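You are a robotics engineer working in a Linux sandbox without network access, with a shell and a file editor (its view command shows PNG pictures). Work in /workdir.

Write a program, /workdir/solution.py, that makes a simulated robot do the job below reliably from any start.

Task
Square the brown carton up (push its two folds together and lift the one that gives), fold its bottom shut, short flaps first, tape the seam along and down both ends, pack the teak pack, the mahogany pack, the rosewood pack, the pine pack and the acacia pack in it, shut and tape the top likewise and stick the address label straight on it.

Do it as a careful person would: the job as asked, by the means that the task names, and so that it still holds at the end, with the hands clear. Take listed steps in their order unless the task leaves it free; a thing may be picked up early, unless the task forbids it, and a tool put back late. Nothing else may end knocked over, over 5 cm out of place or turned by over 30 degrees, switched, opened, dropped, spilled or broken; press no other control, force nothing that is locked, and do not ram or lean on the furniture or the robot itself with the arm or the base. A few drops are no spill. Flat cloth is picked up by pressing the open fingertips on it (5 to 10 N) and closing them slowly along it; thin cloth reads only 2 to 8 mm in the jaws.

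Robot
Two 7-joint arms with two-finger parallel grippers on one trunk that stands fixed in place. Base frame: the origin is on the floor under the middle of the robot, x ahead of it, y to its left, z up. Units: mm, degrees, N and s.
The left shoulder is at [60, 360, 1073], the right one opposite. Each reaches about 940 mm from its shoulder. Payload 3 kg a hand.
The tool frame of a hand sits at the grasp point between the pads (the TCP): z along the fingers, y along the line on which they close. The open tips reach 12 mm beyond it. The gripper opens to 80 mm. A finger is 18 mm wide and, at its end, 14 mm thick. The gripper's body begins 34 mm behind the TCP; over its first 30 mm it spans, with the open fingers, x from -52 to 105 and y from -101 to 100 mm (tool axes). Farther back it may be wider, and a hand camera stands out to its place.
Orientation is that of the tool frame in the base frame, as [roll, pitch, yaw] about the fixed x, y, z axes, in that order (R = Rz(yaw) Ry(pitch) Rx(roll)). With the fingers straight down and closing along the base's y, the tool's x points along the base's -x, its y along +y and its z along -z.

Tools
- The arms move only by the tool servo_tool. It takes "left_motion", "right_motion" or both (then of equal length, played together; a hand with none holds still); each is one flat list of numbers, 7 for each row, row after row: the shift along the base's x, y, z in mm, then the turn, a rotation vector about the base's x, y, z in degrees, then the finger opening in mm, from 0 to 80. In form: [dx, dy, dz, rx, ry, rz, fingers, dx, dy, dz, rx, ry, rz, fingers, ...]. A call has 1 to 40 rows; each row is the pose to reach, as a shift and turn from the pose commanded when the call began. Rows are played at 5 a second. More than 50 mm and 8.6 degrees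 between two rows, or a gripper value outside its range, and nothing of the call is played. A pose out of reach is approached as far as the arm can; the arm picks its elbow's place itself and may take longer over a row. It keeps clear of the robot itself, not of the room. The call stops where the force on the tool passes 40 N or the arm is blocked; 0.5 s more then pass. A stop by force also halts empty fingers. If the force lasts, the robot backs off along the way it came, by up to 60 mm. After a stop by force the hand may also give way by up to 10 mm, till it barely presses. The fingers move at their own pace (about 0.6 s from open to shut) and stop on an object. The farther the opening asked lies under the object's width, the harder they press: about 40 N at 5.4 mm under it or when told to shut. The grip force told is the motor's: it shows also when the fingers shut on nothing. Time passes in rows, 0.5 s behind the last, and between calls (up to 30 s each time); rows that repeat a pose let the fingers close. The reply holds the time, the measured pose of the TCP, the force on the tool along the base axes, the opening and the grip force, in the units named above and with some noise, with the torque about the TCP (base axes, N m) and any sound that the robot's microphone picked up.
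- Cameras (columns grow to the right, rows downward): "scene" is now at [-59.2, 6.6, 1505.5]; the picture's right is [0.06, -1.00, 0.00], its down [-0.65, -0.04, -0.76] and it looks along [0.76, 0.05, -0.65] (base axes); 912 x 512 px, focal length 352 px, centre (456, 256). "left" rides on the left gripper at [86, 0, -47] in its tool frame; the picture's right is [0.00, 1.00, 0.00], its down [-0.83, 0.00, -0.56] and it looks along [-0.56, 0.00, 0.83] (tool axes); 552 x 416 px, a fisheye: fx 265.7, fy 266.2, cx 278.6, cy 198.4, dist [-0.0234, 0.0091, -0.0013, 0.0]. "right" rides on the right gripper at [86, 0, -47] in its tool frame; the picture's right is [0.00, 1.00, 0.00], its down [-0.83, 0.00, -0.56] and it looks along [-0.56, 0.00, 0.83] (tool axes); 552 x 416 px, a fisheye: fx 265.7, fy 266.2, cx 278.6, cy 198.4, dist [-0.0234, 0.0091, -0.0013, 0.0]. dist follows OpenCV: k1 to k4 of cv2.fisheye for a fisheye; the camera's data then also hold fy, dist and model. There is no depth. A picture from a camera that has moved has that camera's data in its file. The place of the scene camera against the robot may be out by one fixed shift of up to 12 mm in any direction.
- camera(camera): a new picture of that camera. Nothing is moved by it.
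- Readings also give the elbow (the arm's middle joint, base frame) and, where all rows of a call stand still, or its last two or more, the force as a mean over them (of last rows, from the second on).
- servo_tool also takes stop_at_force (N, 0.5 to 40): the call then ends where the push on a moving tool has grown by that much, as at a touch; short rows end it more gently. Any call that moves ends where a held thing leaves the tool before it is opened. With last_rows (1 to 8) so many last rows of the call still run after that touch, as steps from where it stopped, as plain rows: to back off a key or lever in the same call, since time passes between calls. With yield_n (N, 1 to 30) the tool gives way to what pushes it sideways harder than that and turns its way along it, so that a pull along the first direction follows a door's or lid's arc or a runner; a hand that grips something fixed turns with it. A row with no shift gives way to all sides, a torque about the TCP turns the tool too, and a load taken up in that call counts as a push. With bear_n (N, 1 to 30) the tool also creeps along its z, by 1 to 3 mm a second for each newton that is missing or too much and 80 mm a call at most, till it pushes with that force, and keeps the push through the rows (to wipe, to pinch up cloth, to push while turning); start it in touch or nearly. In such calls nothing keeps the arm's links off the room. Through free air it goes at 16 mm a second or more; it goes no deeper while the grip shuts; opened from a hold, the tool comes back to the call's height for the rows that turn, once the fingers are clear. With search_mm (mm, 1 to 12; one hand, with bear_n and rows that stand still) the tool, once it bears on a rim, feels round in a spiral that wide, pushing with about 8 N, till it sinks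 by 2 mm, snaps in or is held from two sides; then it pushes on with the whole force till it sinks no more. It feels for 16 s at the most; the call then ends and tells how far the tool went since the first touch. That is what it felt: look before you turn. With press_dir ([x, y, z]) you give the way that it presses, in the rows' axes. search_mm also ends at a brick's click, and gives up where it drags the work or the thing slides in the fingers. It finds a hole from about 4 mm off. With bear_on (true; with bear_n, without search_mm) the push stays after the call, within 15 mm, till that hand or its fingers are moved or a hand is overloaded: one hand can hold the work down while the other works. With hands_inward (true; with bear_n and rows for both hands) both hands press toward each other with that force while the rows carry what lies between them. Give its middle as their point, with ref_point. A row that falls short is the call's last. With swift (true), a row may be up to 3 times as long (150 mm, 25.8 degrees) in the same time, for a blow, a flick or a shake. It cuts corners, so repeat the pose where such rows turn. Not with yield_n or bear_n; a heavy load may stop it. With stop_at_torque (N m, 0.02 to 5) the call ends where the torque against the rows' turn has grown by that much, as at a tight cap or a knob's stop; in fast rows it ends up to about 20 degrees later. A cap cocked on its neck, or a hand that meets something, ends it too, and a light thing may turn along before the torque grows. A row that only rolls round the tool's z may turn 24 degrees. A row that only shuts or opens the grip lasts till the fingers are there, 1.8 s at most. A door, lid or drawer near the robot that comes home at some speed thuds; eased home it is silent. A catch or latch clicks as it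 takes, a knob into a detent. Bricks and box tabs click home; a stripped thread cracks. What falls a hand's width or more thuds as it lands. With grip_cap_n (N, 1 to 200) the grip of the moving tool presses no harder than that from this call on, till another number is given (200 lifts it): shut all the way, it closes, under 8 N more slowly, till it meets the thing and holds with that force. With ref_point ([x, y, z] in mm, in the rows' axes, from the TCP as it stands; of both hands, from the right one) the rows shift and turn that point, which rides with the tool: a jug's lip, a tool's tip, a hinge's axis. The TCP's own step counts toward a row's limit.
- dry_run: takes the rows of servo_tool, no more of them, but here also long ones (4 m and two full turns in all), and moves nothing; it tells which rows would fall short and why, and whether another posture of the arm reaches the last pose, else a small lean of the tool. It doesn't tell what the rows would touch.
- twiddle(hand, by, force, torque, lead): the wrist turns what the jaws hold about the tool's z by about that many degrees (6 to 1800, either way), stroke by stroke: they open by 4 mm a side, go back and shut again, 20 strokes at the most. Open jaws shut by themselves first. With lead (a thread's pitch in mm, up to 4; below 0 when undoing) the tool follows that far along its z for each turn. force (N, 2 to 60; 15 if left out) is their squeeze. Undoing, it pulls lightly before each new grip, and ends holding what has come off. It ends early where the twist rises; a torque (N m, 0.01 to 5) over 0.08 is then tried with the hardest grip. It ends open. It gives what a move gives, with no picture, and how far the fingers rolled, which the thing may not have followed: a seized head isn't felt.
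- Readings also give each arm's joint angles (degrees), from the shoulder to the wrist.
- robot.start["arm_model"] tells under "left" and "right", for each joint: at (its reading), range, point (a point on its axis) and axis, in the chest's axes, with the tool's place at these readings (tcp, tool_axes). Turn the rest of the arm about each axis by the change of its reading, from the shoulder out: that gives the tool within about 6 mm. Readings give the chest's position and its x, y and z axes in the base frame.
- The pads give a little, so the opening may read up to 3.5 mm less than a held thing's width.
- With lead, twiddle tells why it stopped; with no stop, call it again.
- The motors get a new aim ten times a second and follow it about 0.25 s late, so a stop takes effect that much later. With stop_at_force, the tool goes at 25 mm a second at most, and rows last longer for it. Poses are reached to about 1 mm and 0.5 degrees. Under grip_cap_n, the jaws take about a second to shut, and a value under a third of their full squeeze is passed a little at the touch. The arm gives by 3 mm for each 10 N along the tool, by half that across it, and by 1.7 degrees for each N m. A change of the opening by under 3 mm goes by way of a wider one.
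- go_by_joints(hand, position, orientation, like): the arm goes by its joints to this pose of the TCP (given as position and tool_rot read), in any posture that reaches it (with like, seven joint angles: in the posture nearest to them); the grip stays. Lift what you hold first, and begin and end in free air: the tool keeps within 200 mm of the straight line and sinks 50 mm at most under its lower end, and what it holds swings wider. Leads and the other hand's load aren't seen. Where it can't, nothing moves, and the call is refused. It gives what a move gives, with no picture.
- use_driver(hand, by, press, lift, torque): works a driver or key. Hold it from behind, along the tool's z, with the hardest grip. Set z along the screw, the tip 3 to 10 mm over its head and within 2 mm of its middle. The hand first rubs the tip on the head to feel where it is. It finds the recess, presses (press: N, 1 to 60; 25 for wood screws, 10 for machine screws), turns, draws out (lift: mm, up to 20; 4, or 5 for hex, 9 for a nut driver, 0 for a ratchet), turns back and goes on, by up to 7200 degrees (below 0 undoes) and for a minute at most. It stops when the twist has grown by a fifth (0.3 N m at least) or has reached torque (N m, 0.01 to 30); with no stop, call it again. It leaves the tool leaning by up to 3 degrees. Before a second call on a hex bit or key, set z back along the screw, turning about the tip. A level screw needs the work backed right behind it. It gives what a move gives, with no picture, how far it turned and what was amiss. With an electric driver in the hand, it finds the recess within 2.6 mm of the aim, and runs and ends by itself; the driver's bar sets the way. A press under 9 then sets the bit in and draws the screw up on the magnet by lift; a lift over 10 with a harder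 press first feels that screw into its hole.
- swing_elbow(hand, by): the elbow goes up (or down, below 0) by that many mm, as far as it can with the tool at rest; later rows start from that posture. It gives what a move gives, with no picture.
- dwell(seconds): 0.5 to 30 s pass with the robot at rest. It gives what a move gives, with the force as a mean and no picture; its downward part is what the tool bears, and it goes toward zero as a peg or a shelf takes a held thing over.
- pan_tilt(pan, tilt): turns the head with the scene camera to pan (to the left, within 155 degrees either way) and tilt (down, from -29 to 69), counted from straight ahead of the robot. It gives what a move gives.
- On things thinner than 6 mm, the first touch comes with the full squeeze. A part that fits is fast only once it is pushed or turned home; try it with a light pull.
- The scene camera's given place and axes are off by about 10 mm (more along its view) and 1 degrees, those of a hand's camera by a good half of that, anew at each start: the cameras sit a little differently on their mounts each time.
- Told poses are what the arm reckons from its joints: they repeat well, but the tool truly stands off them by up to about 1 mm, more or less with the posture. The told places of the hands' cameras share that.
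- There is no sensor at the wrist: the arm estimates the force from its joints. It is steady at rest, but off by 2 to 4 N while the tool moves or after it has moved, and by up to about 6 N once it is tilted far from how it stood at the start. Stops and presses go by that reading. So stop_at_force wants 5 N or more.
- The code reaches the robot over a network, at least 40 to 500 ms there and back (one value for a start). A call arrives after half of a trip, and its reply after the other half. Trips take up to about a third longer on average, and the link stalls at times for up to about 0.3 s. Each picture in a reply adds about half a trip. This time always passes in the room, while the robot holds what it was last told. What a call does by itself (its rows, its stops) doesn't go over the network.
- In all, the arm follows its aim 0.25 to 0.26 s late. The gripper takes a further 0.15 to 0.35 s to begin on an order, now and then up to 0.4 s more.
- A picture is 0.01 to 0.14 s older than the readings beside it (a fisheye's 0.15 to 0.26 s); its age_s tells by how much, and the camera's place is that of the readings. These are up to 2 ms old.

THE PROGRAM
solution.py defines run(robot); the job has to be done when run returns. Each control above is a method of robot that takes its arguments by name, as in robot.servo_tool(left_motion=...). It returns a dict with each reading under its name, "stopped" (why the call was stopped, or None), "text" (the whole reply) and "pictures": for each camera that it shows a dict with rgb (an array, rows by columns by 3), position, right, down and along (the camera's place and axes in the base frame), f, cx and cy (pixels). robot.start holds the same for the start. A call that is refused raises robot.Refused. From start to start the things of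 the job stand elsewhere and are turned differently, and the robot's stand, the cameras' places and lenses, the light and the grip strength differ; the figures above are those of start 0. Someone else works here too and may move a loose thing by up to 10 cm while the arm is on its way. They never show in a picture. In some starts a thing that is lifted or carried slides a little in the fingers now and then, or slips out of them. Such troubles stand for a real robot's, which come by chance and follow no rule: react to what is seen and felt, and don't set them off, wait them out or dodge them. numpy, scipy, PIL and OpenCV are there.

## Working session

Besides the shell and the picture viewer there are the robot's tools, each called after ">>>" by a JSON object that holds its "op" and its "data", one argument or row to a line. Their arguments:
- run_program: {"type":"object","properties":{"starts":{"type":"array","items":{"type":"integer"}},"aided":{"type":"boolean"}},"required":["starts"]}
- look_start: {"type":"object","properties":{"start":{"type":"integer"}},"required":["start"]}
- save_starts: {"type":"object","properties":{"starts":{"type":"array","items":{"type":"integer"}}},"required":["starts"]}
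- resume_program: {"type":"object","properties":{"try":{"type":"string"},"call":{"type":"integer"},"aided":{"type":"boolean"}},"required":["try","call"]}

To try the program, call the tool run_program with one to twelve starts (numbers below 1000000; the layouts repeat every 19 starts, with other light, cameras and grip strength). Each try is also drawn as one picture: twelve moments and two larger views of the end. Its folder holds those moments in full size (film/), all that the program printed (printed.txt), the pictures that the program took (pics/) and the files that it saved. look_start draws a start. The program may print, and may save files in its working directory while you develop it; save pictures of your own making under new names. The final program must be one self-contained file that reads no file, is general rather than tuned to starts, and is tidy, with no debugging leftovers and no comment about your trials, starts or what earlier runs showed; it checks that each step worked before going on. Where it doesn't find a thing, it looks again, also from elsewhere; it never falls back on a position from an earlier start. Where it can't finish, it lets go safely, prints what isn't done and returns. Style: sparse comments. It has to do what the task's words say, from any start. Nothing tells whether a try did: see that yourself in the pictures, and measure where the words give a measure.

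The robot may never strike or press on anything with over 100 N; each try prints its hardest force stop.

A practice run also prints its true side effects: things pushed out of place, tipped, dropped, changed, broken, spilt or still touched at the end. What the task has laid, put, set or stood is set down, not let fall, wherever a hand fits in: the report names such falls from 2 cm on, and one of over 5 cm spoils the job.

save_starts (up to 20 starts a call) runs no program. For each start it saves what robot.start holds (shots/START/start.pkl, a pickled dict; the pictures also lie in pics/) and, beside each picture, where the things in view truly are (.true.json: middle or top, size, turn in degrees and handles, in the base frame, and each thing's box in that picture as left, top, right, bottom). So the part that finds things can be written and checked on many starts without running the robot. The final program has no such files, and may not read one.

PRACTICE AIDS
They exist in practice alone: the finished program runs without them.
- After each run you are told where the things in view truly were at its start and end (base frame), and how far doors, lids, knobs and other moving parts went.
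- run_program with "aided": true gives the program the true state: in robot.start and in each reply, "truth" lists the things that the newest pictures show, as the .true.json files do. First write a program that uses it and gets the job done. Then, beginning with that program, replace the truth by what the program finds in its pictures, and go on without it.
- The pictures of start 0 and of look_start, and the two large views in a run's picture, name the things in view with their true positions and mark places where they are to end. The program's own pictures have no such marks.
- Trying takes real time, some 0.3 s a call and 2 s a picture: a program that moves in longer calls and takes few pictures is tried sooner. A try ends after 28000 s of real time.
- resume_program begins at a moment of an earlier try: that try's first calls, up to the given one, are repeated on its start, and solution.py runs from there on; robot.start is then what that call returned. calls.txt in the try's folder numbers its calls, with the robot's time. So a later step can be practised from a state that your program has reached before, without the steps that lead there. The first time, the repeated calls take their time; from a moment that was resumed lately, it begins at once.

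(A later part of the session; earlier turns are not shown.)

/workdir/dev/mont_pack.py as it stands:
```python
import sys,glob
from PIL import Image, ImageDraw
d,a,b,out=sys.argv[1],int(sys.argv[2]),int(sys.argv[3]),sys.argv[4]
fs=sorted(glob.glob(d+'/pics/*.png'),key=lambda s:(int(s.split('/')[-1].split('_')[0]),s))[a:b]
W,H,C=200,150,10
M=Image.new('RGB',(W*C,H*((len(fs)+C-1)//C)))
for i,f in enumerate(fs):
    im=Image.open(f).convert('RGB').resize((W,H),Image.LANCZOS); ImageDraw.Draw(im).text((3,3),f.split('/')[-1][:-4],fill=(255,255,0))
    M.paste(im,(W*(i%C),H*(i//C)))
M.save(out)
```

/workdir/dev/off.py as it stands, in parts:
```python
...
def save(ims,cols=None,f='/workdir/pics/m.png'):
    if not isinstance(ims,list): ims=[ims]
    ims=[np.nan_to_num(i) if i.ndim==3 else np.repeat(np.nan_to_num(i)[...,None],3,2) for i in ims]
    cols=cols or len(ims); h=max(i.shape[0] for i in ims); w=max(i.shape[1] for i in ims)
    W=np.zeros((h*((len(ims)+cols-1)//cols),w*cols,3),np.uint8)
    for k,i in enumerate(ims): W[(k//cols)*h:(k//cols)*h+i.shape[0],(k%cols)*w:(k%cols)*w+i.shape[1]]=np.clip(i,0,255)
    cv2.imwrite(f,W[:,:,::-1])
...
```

View /workdir/dev/m558.png

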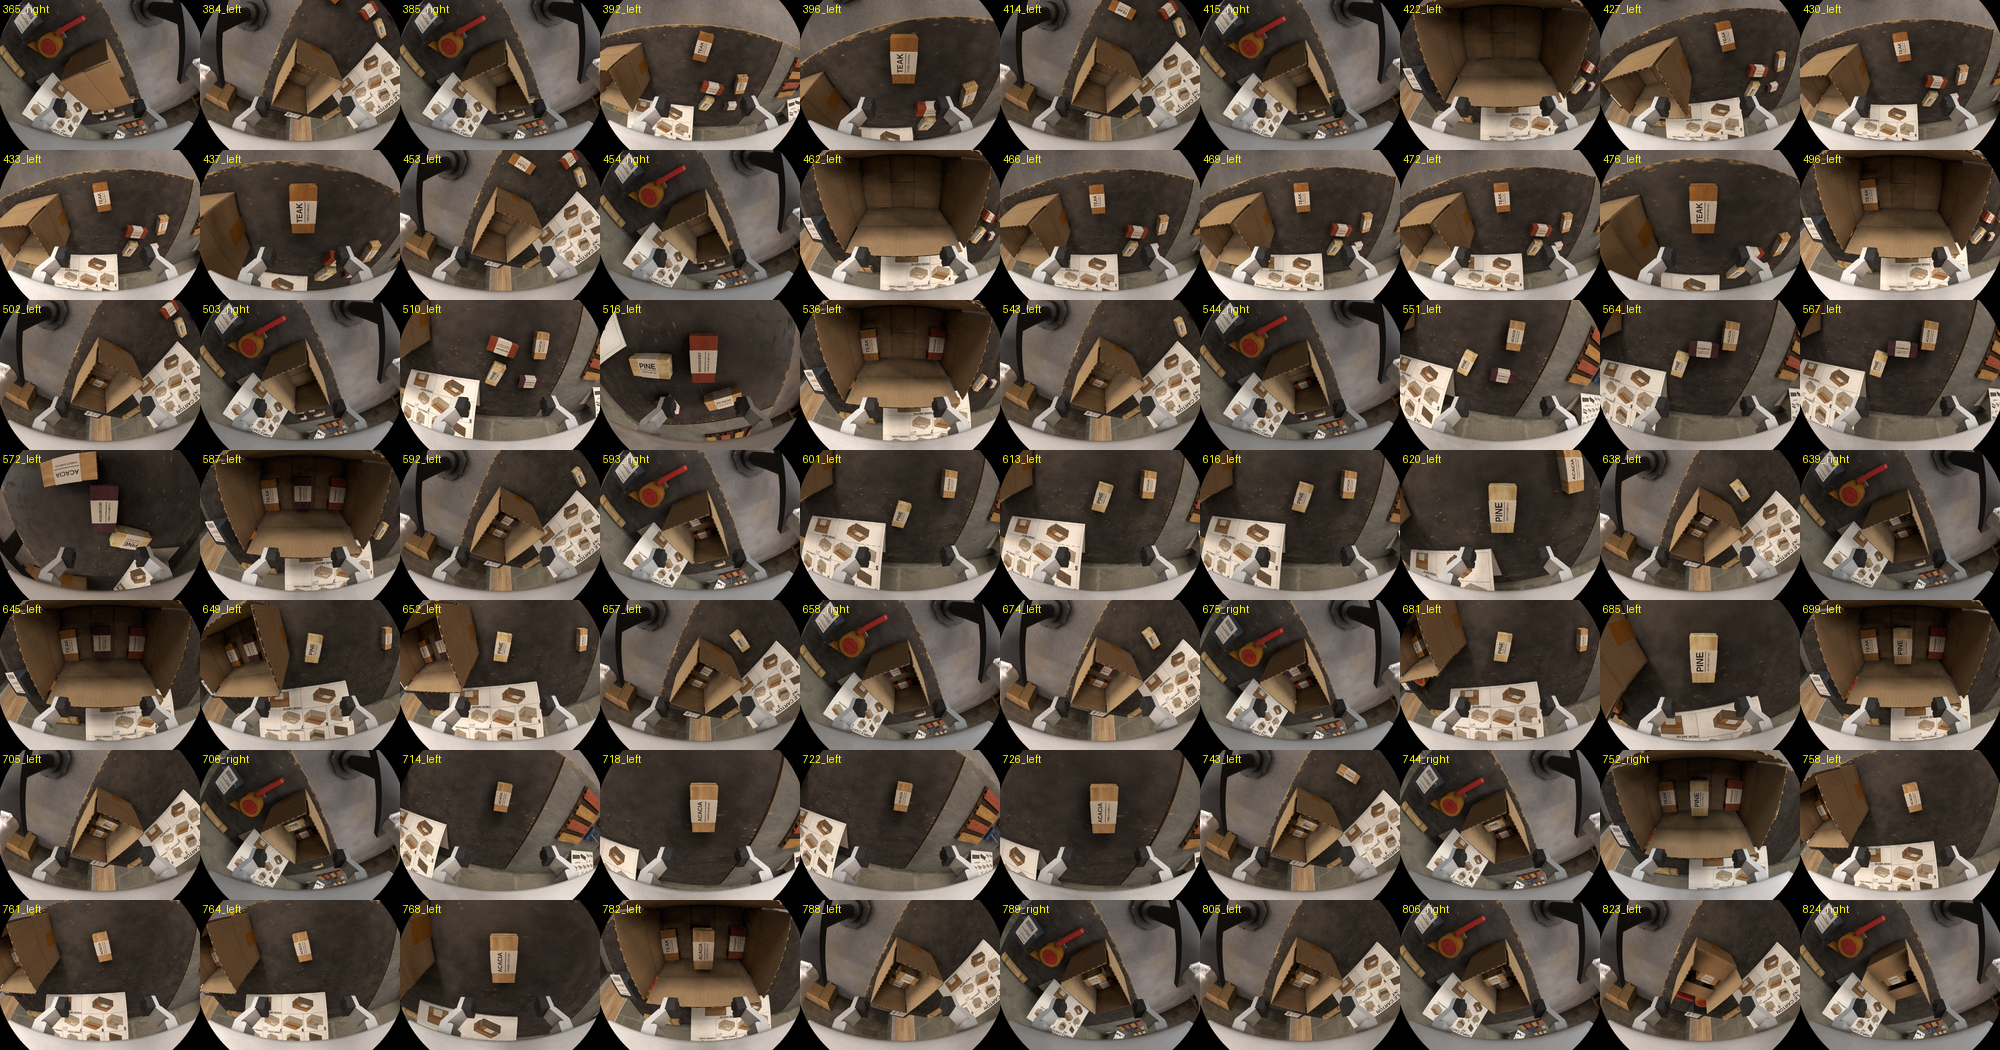

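View /workdir/dev/m562.png

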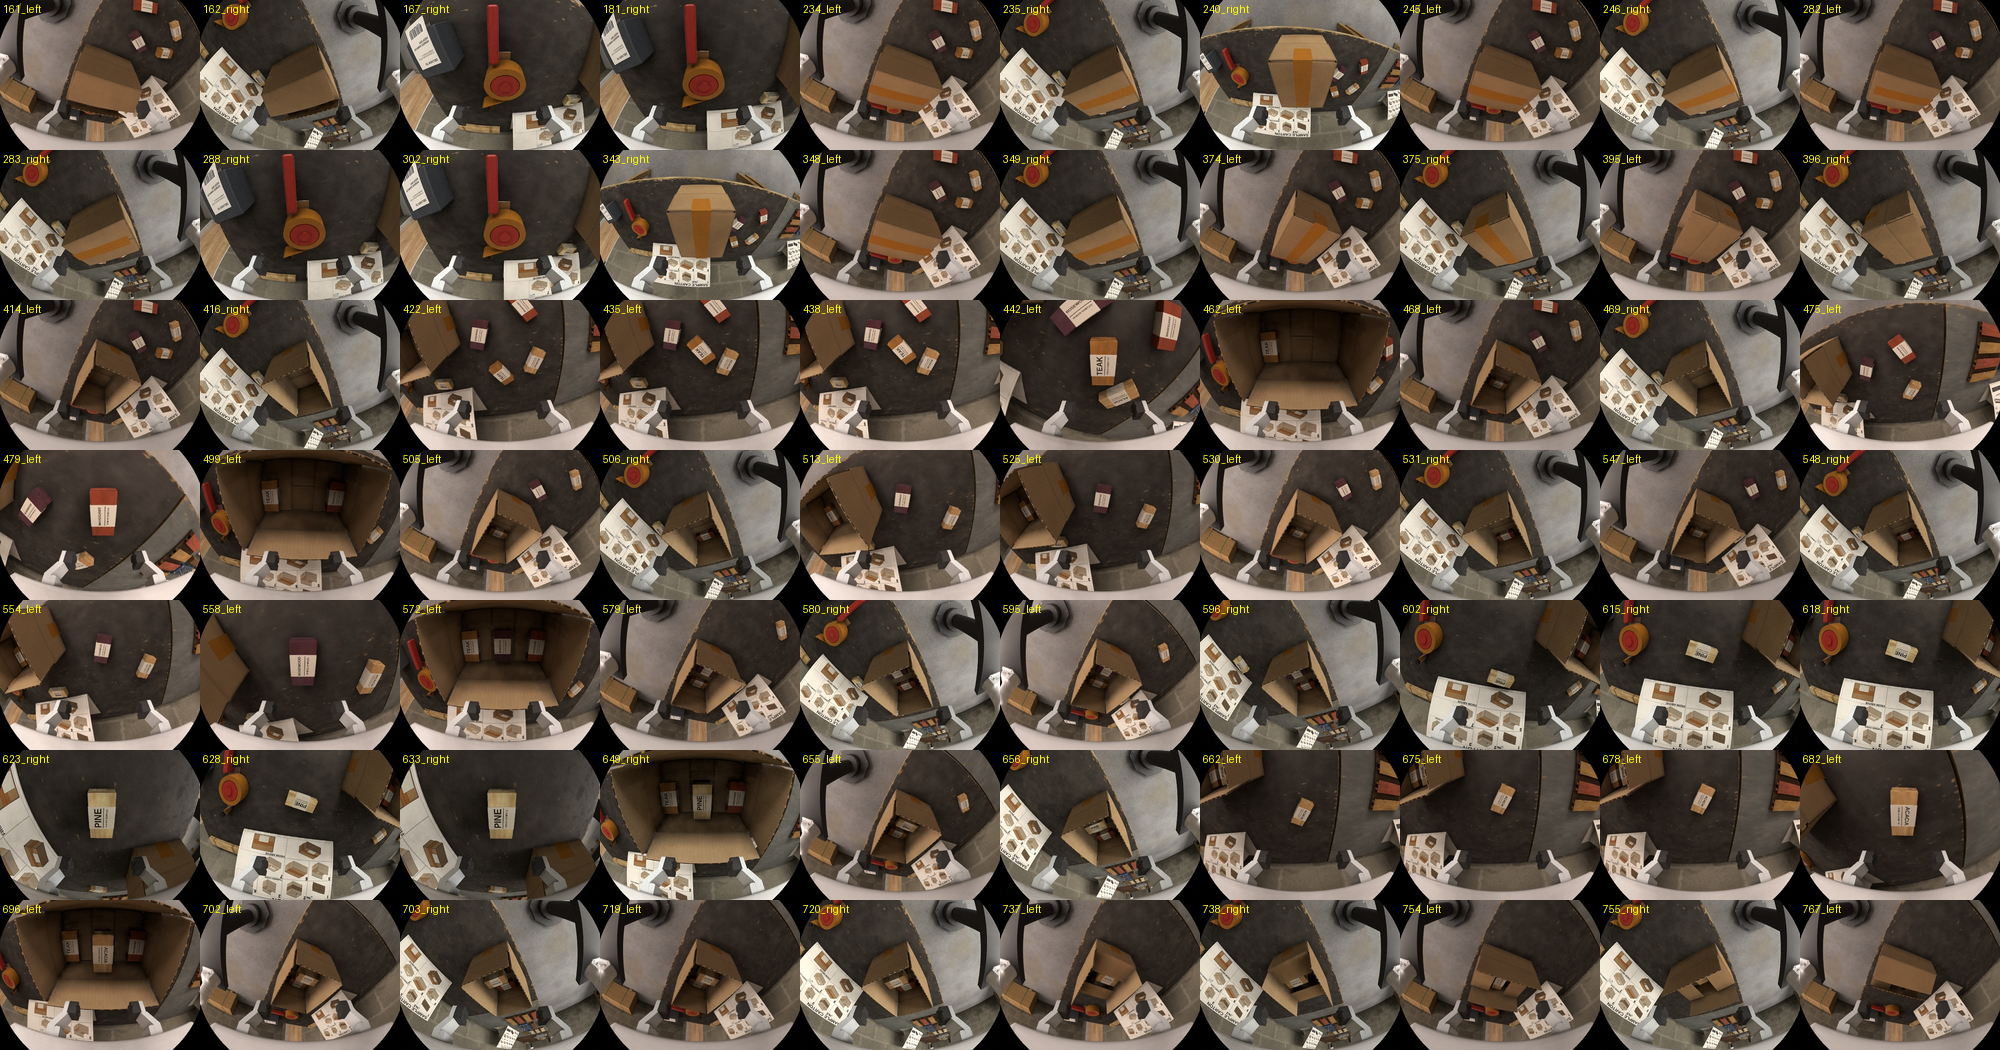

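```bash
cd /workdir; python3 dev/mont_pack.py runs/077_start551 4 44 dev/a.png; python3 dev/mont_pack.py runs/077_start554 26 46 dev/b.png; python3 dev/mont_pack.py runs/077_start557 26 46 dev/c.png; python3 dev/mont_pack.py runs/077_start563 68 88 dev/d.png; python3 - <<'E'
from PIL import Image
ims=[Image.open(f'/workdir/dev/{k}.png') for k in 'abcd']
M=Image.new('RGB',(2000,sum(i.height+8 for i in ims)),(255,255,255)); y=0
for i in ims: M.paste(i,(0,y)); y+=i.height+8
M.save('/workdir/dev/m077_rep.png')
E
sed -n 604,657p solution.py; sed -n 1149,1237p solution.py; sed -n 205,232p runs/077_start562/calls.txt | tr '\n' ';'
```

```text
    def steps(self):
        def seal(end, bend):
            return [(f"fold the {end}'s short flaps", self.fold_short, *bend),
                    ('turn the carton', self.swing, SEAM - 180),
                    (f"fold the {end}'s long flaps", self.fold_long),
                    (f"tape the {end}'s seam and one end", self.tape, True),
                    ('turn the carton round', self.spin, SEAM + 180),
                    (f"tape the {end}'s other end", self.tape, False)]

        return [('find the things', self.take_stock),
                ('square the carton', self.square),
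                ('stand it bottom up', self.stand_up),
                *seal('bottom', (160, 0, 4)),
                ('turn the carton', self.spin, 270),
                ('lay it on its side', self.lay_down),
                ('stand it upright', self.set_upright),
                *[(f'pack the {wood} pack', self.pack, wood) for wood in WOODS],
                ('bring the carton to the middle', self.centre),
                *seal('top', (141, 9, 25)),
                ('stick the label on', self.label),
                ('put the tape gun back', self.tidy)]

    def attempt(self, step, *arguments):
        """Tries a step a few times; tells what went wrong last, or None."""
        for _ in range(6):
            try:
                return step(*arguments)
            except (Trouble, ValueError, self.b.robot.Refused) as trouble:
                why = trouble
                self.withdraw()
        return why

    def withdraw(self):
        """Sets down what the hands hold and brings them up clear."""
        b = self.b
        quietly = contextlib.suppress(Trouble, b.robot.Refused)
        apart = (b.aim['left'][0] - b.aim['right'][0]) * FLAT
        if norm(apart) < 330 and all(b.aim[h][2] for h in HANDS):
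            with quietly:
                b.go(*[shifted(b.aim[h], unit(apart) * k * 18) for h, k in zip(HANDS, (1, -1))], step=10)
        for h in HANDS:
            with quietly:
                if b.holds(h):
                    b.mv(h, up(b.aim[h], TABLE + 24 - b.aim[h][0][2]), stop_at_force=10)
            with quietly:
                if b.aim[h][2] == 0:
                    b.grip(h, 58)
            with quietly:
                b.mv(h, at_height(b.aim[h], 1030), step=25)
        with quietly:
            b.park()

    # Finding

    def lay_strip(self, box, roller, begin, whole):
        b, end, self.strip_begun = self.b, BASE[0] + 13, True
        b.sounds.clear()
        sink = self.bear(roller(begin, 13, -10), Z, 4.2)
        if whole:
            b.mv('right', roller(15, 13 - sink, -10), step=8, hold=1)
            expect('rip' in b.sounds, "the tape doesn't take")
            b.mv('left', seam_hold(box, 5), shifted(seam_hold(box, 40), box.s * 25),
                 shifted(seam_hold(box, 60), box.s * 30 + box.n * 150), side_hold(box, 50, 45), side_hold(box, 8),
                 step=30)
            b.mv('left', side_hold(box, -6), step=3, hold=1)
            sink += self.bear(roller(15, 17.2 - sink, -10), Z, 4.2) - 4.2
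        b.mv('right', roller(end - 18, 13 - sink, -10), step=8, hold=1)
        r = 18.5 - sink
        try:
            b.mv('right', *[roller(BASE[0] + r * sin(a), r * cos(a), -10 - 80 * a / 90) for a in (0, 22, 45, 68, 90)],
                 roller(BASE[0] + r, -9, -90))
            wall = BASE[0] + r - 1.5
            wall -= self.bear(roller(wall, -9, -90), box.s, 3.6)
            b.mv('right', roller(wall, -47, -90), step=4, hold=2)
            b.sounds.clear()
            b.mv('right', roller(wall + 9, -49, -75), roller(wall + 8, -52, -60), roller(wall + 5, -54, -48))
            for a, lean in ((1.5, -42), (-2.5, -40), (-6.5, -38)):
                if 'snap' not in b.sounds:
                    b.mv('right', roller(wall + a, -54, lean), step=4, turn=3, hold=1)
        finally:
            if b.holds('right'):
                b.mv('right', shifted(b.aim['right'], box.s * 30), roller(end + 22, 45, -28),
                     shifted(roller(40, 55, -25), -box.n * 110))

    def tape(self, whole):
        """Lays a strip toward the robot and down the near end: over the whole seam, or from its last third."""
        b, box = self.b, self.see_box().facing(SEAM)
        self.box, begin = box, -88 if whole else 35
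        hold = seam_hold if whole else side_hold

        def roller(a, z, lean):
            u, w = box.s * sin(lean) - Z * cos(lean), box.s * cos(lean) + Z * sin(lean)
            return gun_grip(u, w, box.top + box.s * a + Z * z - u * 179 - w * 33)

        if self.strip_begun and self.taped(box, begin):
            return
        pick, home = gun_pick(self.ready_gun()), self.roomy(self.gun_home)
        rest, beside = gun_pick(home)[:2], shifted(roller(0, 40, -20), -box.n * 170)
        level = A(650, box.c[1] - 310, TABLE + 120), rest[1]
        back = []
        self.grip_gun(pick)
        try:
            b.mv('right', up(pick, 60)[:2], step=10)
            b.mv('right', at_height(pick, level[0][2])[:2], (A(pick[0][0], *level[0][1:]),), level, step=30)
            b.reach(box.top[2] + 130, left=hold(box, 70))
            b.mv('left', hold(box, 8), step=10)
            b.mv('left', hold(box, -6), step=3)
            back = [beside, level]
            b.mv('right', beside, roller(begin, 40, -10))
            b.mv('right', roller(begin, 24, -10), step=15)
            self.lay_strip(box, roller, begin, whole)
        finally:
            if b.holds('right'):
                b.mv('right', up(b.aim['right'], 15), *back)
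                b.mv('left', at_height(b.aim['left'], box.top[2] + 130), step=30)
                b.mv('right', at_height(rest, level[0][2]), up(rest, 50), step=30)
                self.put_gun(rest, home)
            else:
                hung = b.pos('right')[2] > level[0][2] + 40
                self.seen['tape gun'] = home._replace(at=b.pos('right') * FLAT + X * (130 if hung else 40) + Z * TABLE,
                                                      yaw=180 * hung)
        expect(self.taped(box, begin), "the tape doesn't cover the seam and the end")

    def taped(self, box, begin):
        self.strip_begun = False
        self.b.reach(box.top[2] + 110, left=PARK['left'],
                     right=eye_pose(box.top + box.s * 250 + Z * 190, SEAM - 180, -8))
        cam = self.b.shoot('right')
        lines = (plane(box.top, box.n, box.s, (-55, -11, 11, 55), np.arange(begin + 25, LONG - 5, 3)),
                 plane(box.top + box.s * BASE[0], box.n, -Z, (-55, -11, 11, 55), np.arange(10, 40, 2)))
        return all(np.mean(yellow[:, 1:3].min(1) - yellow[:, ::3].mean(1) > .12) > .85
                   for line in lines for yellow in [cam.at(cam.tint[2], line)])

    def tidy(self):
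        gun = self.see_gun()
        if self.awry(gun) or norm(self.gun_home.at - gun.at) > 150:
            self.turn_gun(self.ready_gun())
            gun = self.see_gun()
        if norm(self.gun_home.at - gun.at) > 25:
            self.slide_gun(gun, self.gun_home.at - gun.at)
        self.b.park()

    # Packing
205 411.6 s camera;206 412.8 s swing_elbow;207 416.2 s servo_tool;208 417.3 s swing_elbow;209 418.4 s swing_elbow;210 418.6 s camera;211 419.0 s camera;212 421.9 s servo_tool;213 423.0 s swing_elbow;214 424.0 s swing_elbow;215 425.1 s servo_tool;216 426.7 s servo_tool;217 428.5 s servo_tool;218 431.6 s servo_tool;219 433.4 s servo_tool;220 434.5 s swing_elbow;221 435.5 s swing_elbow;222 438.5 s servo_tool;223 439.6 s swing_elbow;224 440.7 s swing_elbow;225 442.4 s servo_tool;226 444.0 s servo_tool;227 445.7 s servo_tool;228 450.1 s servo_tool;229 451.9 s servo_tool;230 453.1 s swing_elbow;231 454.1 s swing_elbow;232 458.0 s servo_tool;
```

View /workdir/dev/m077_rep.png

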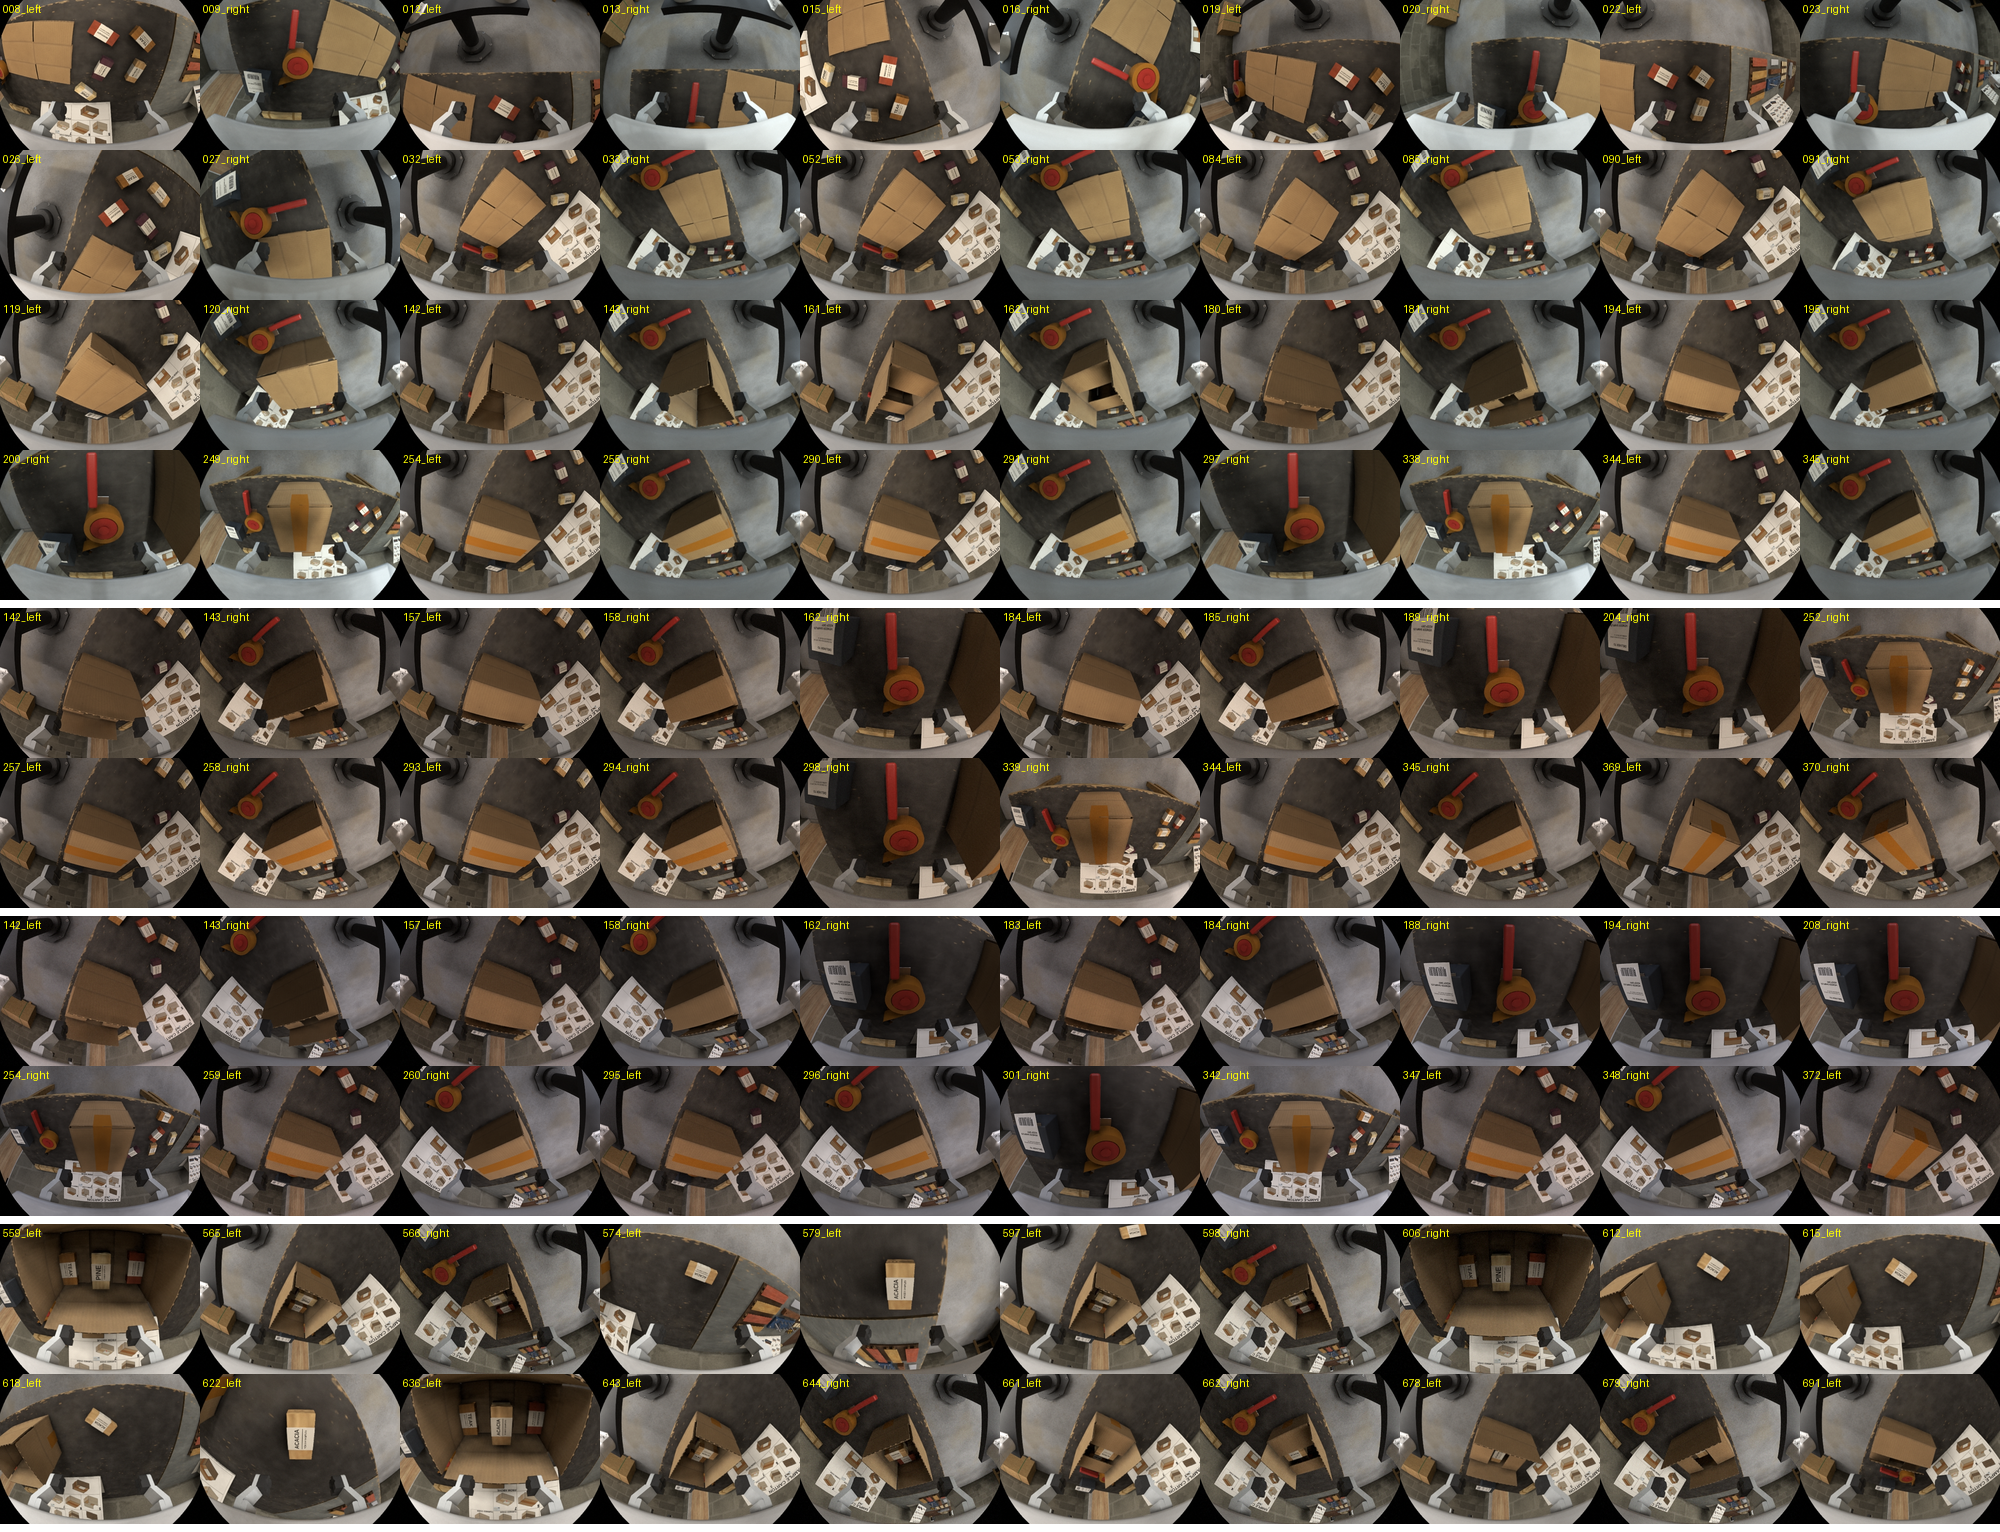

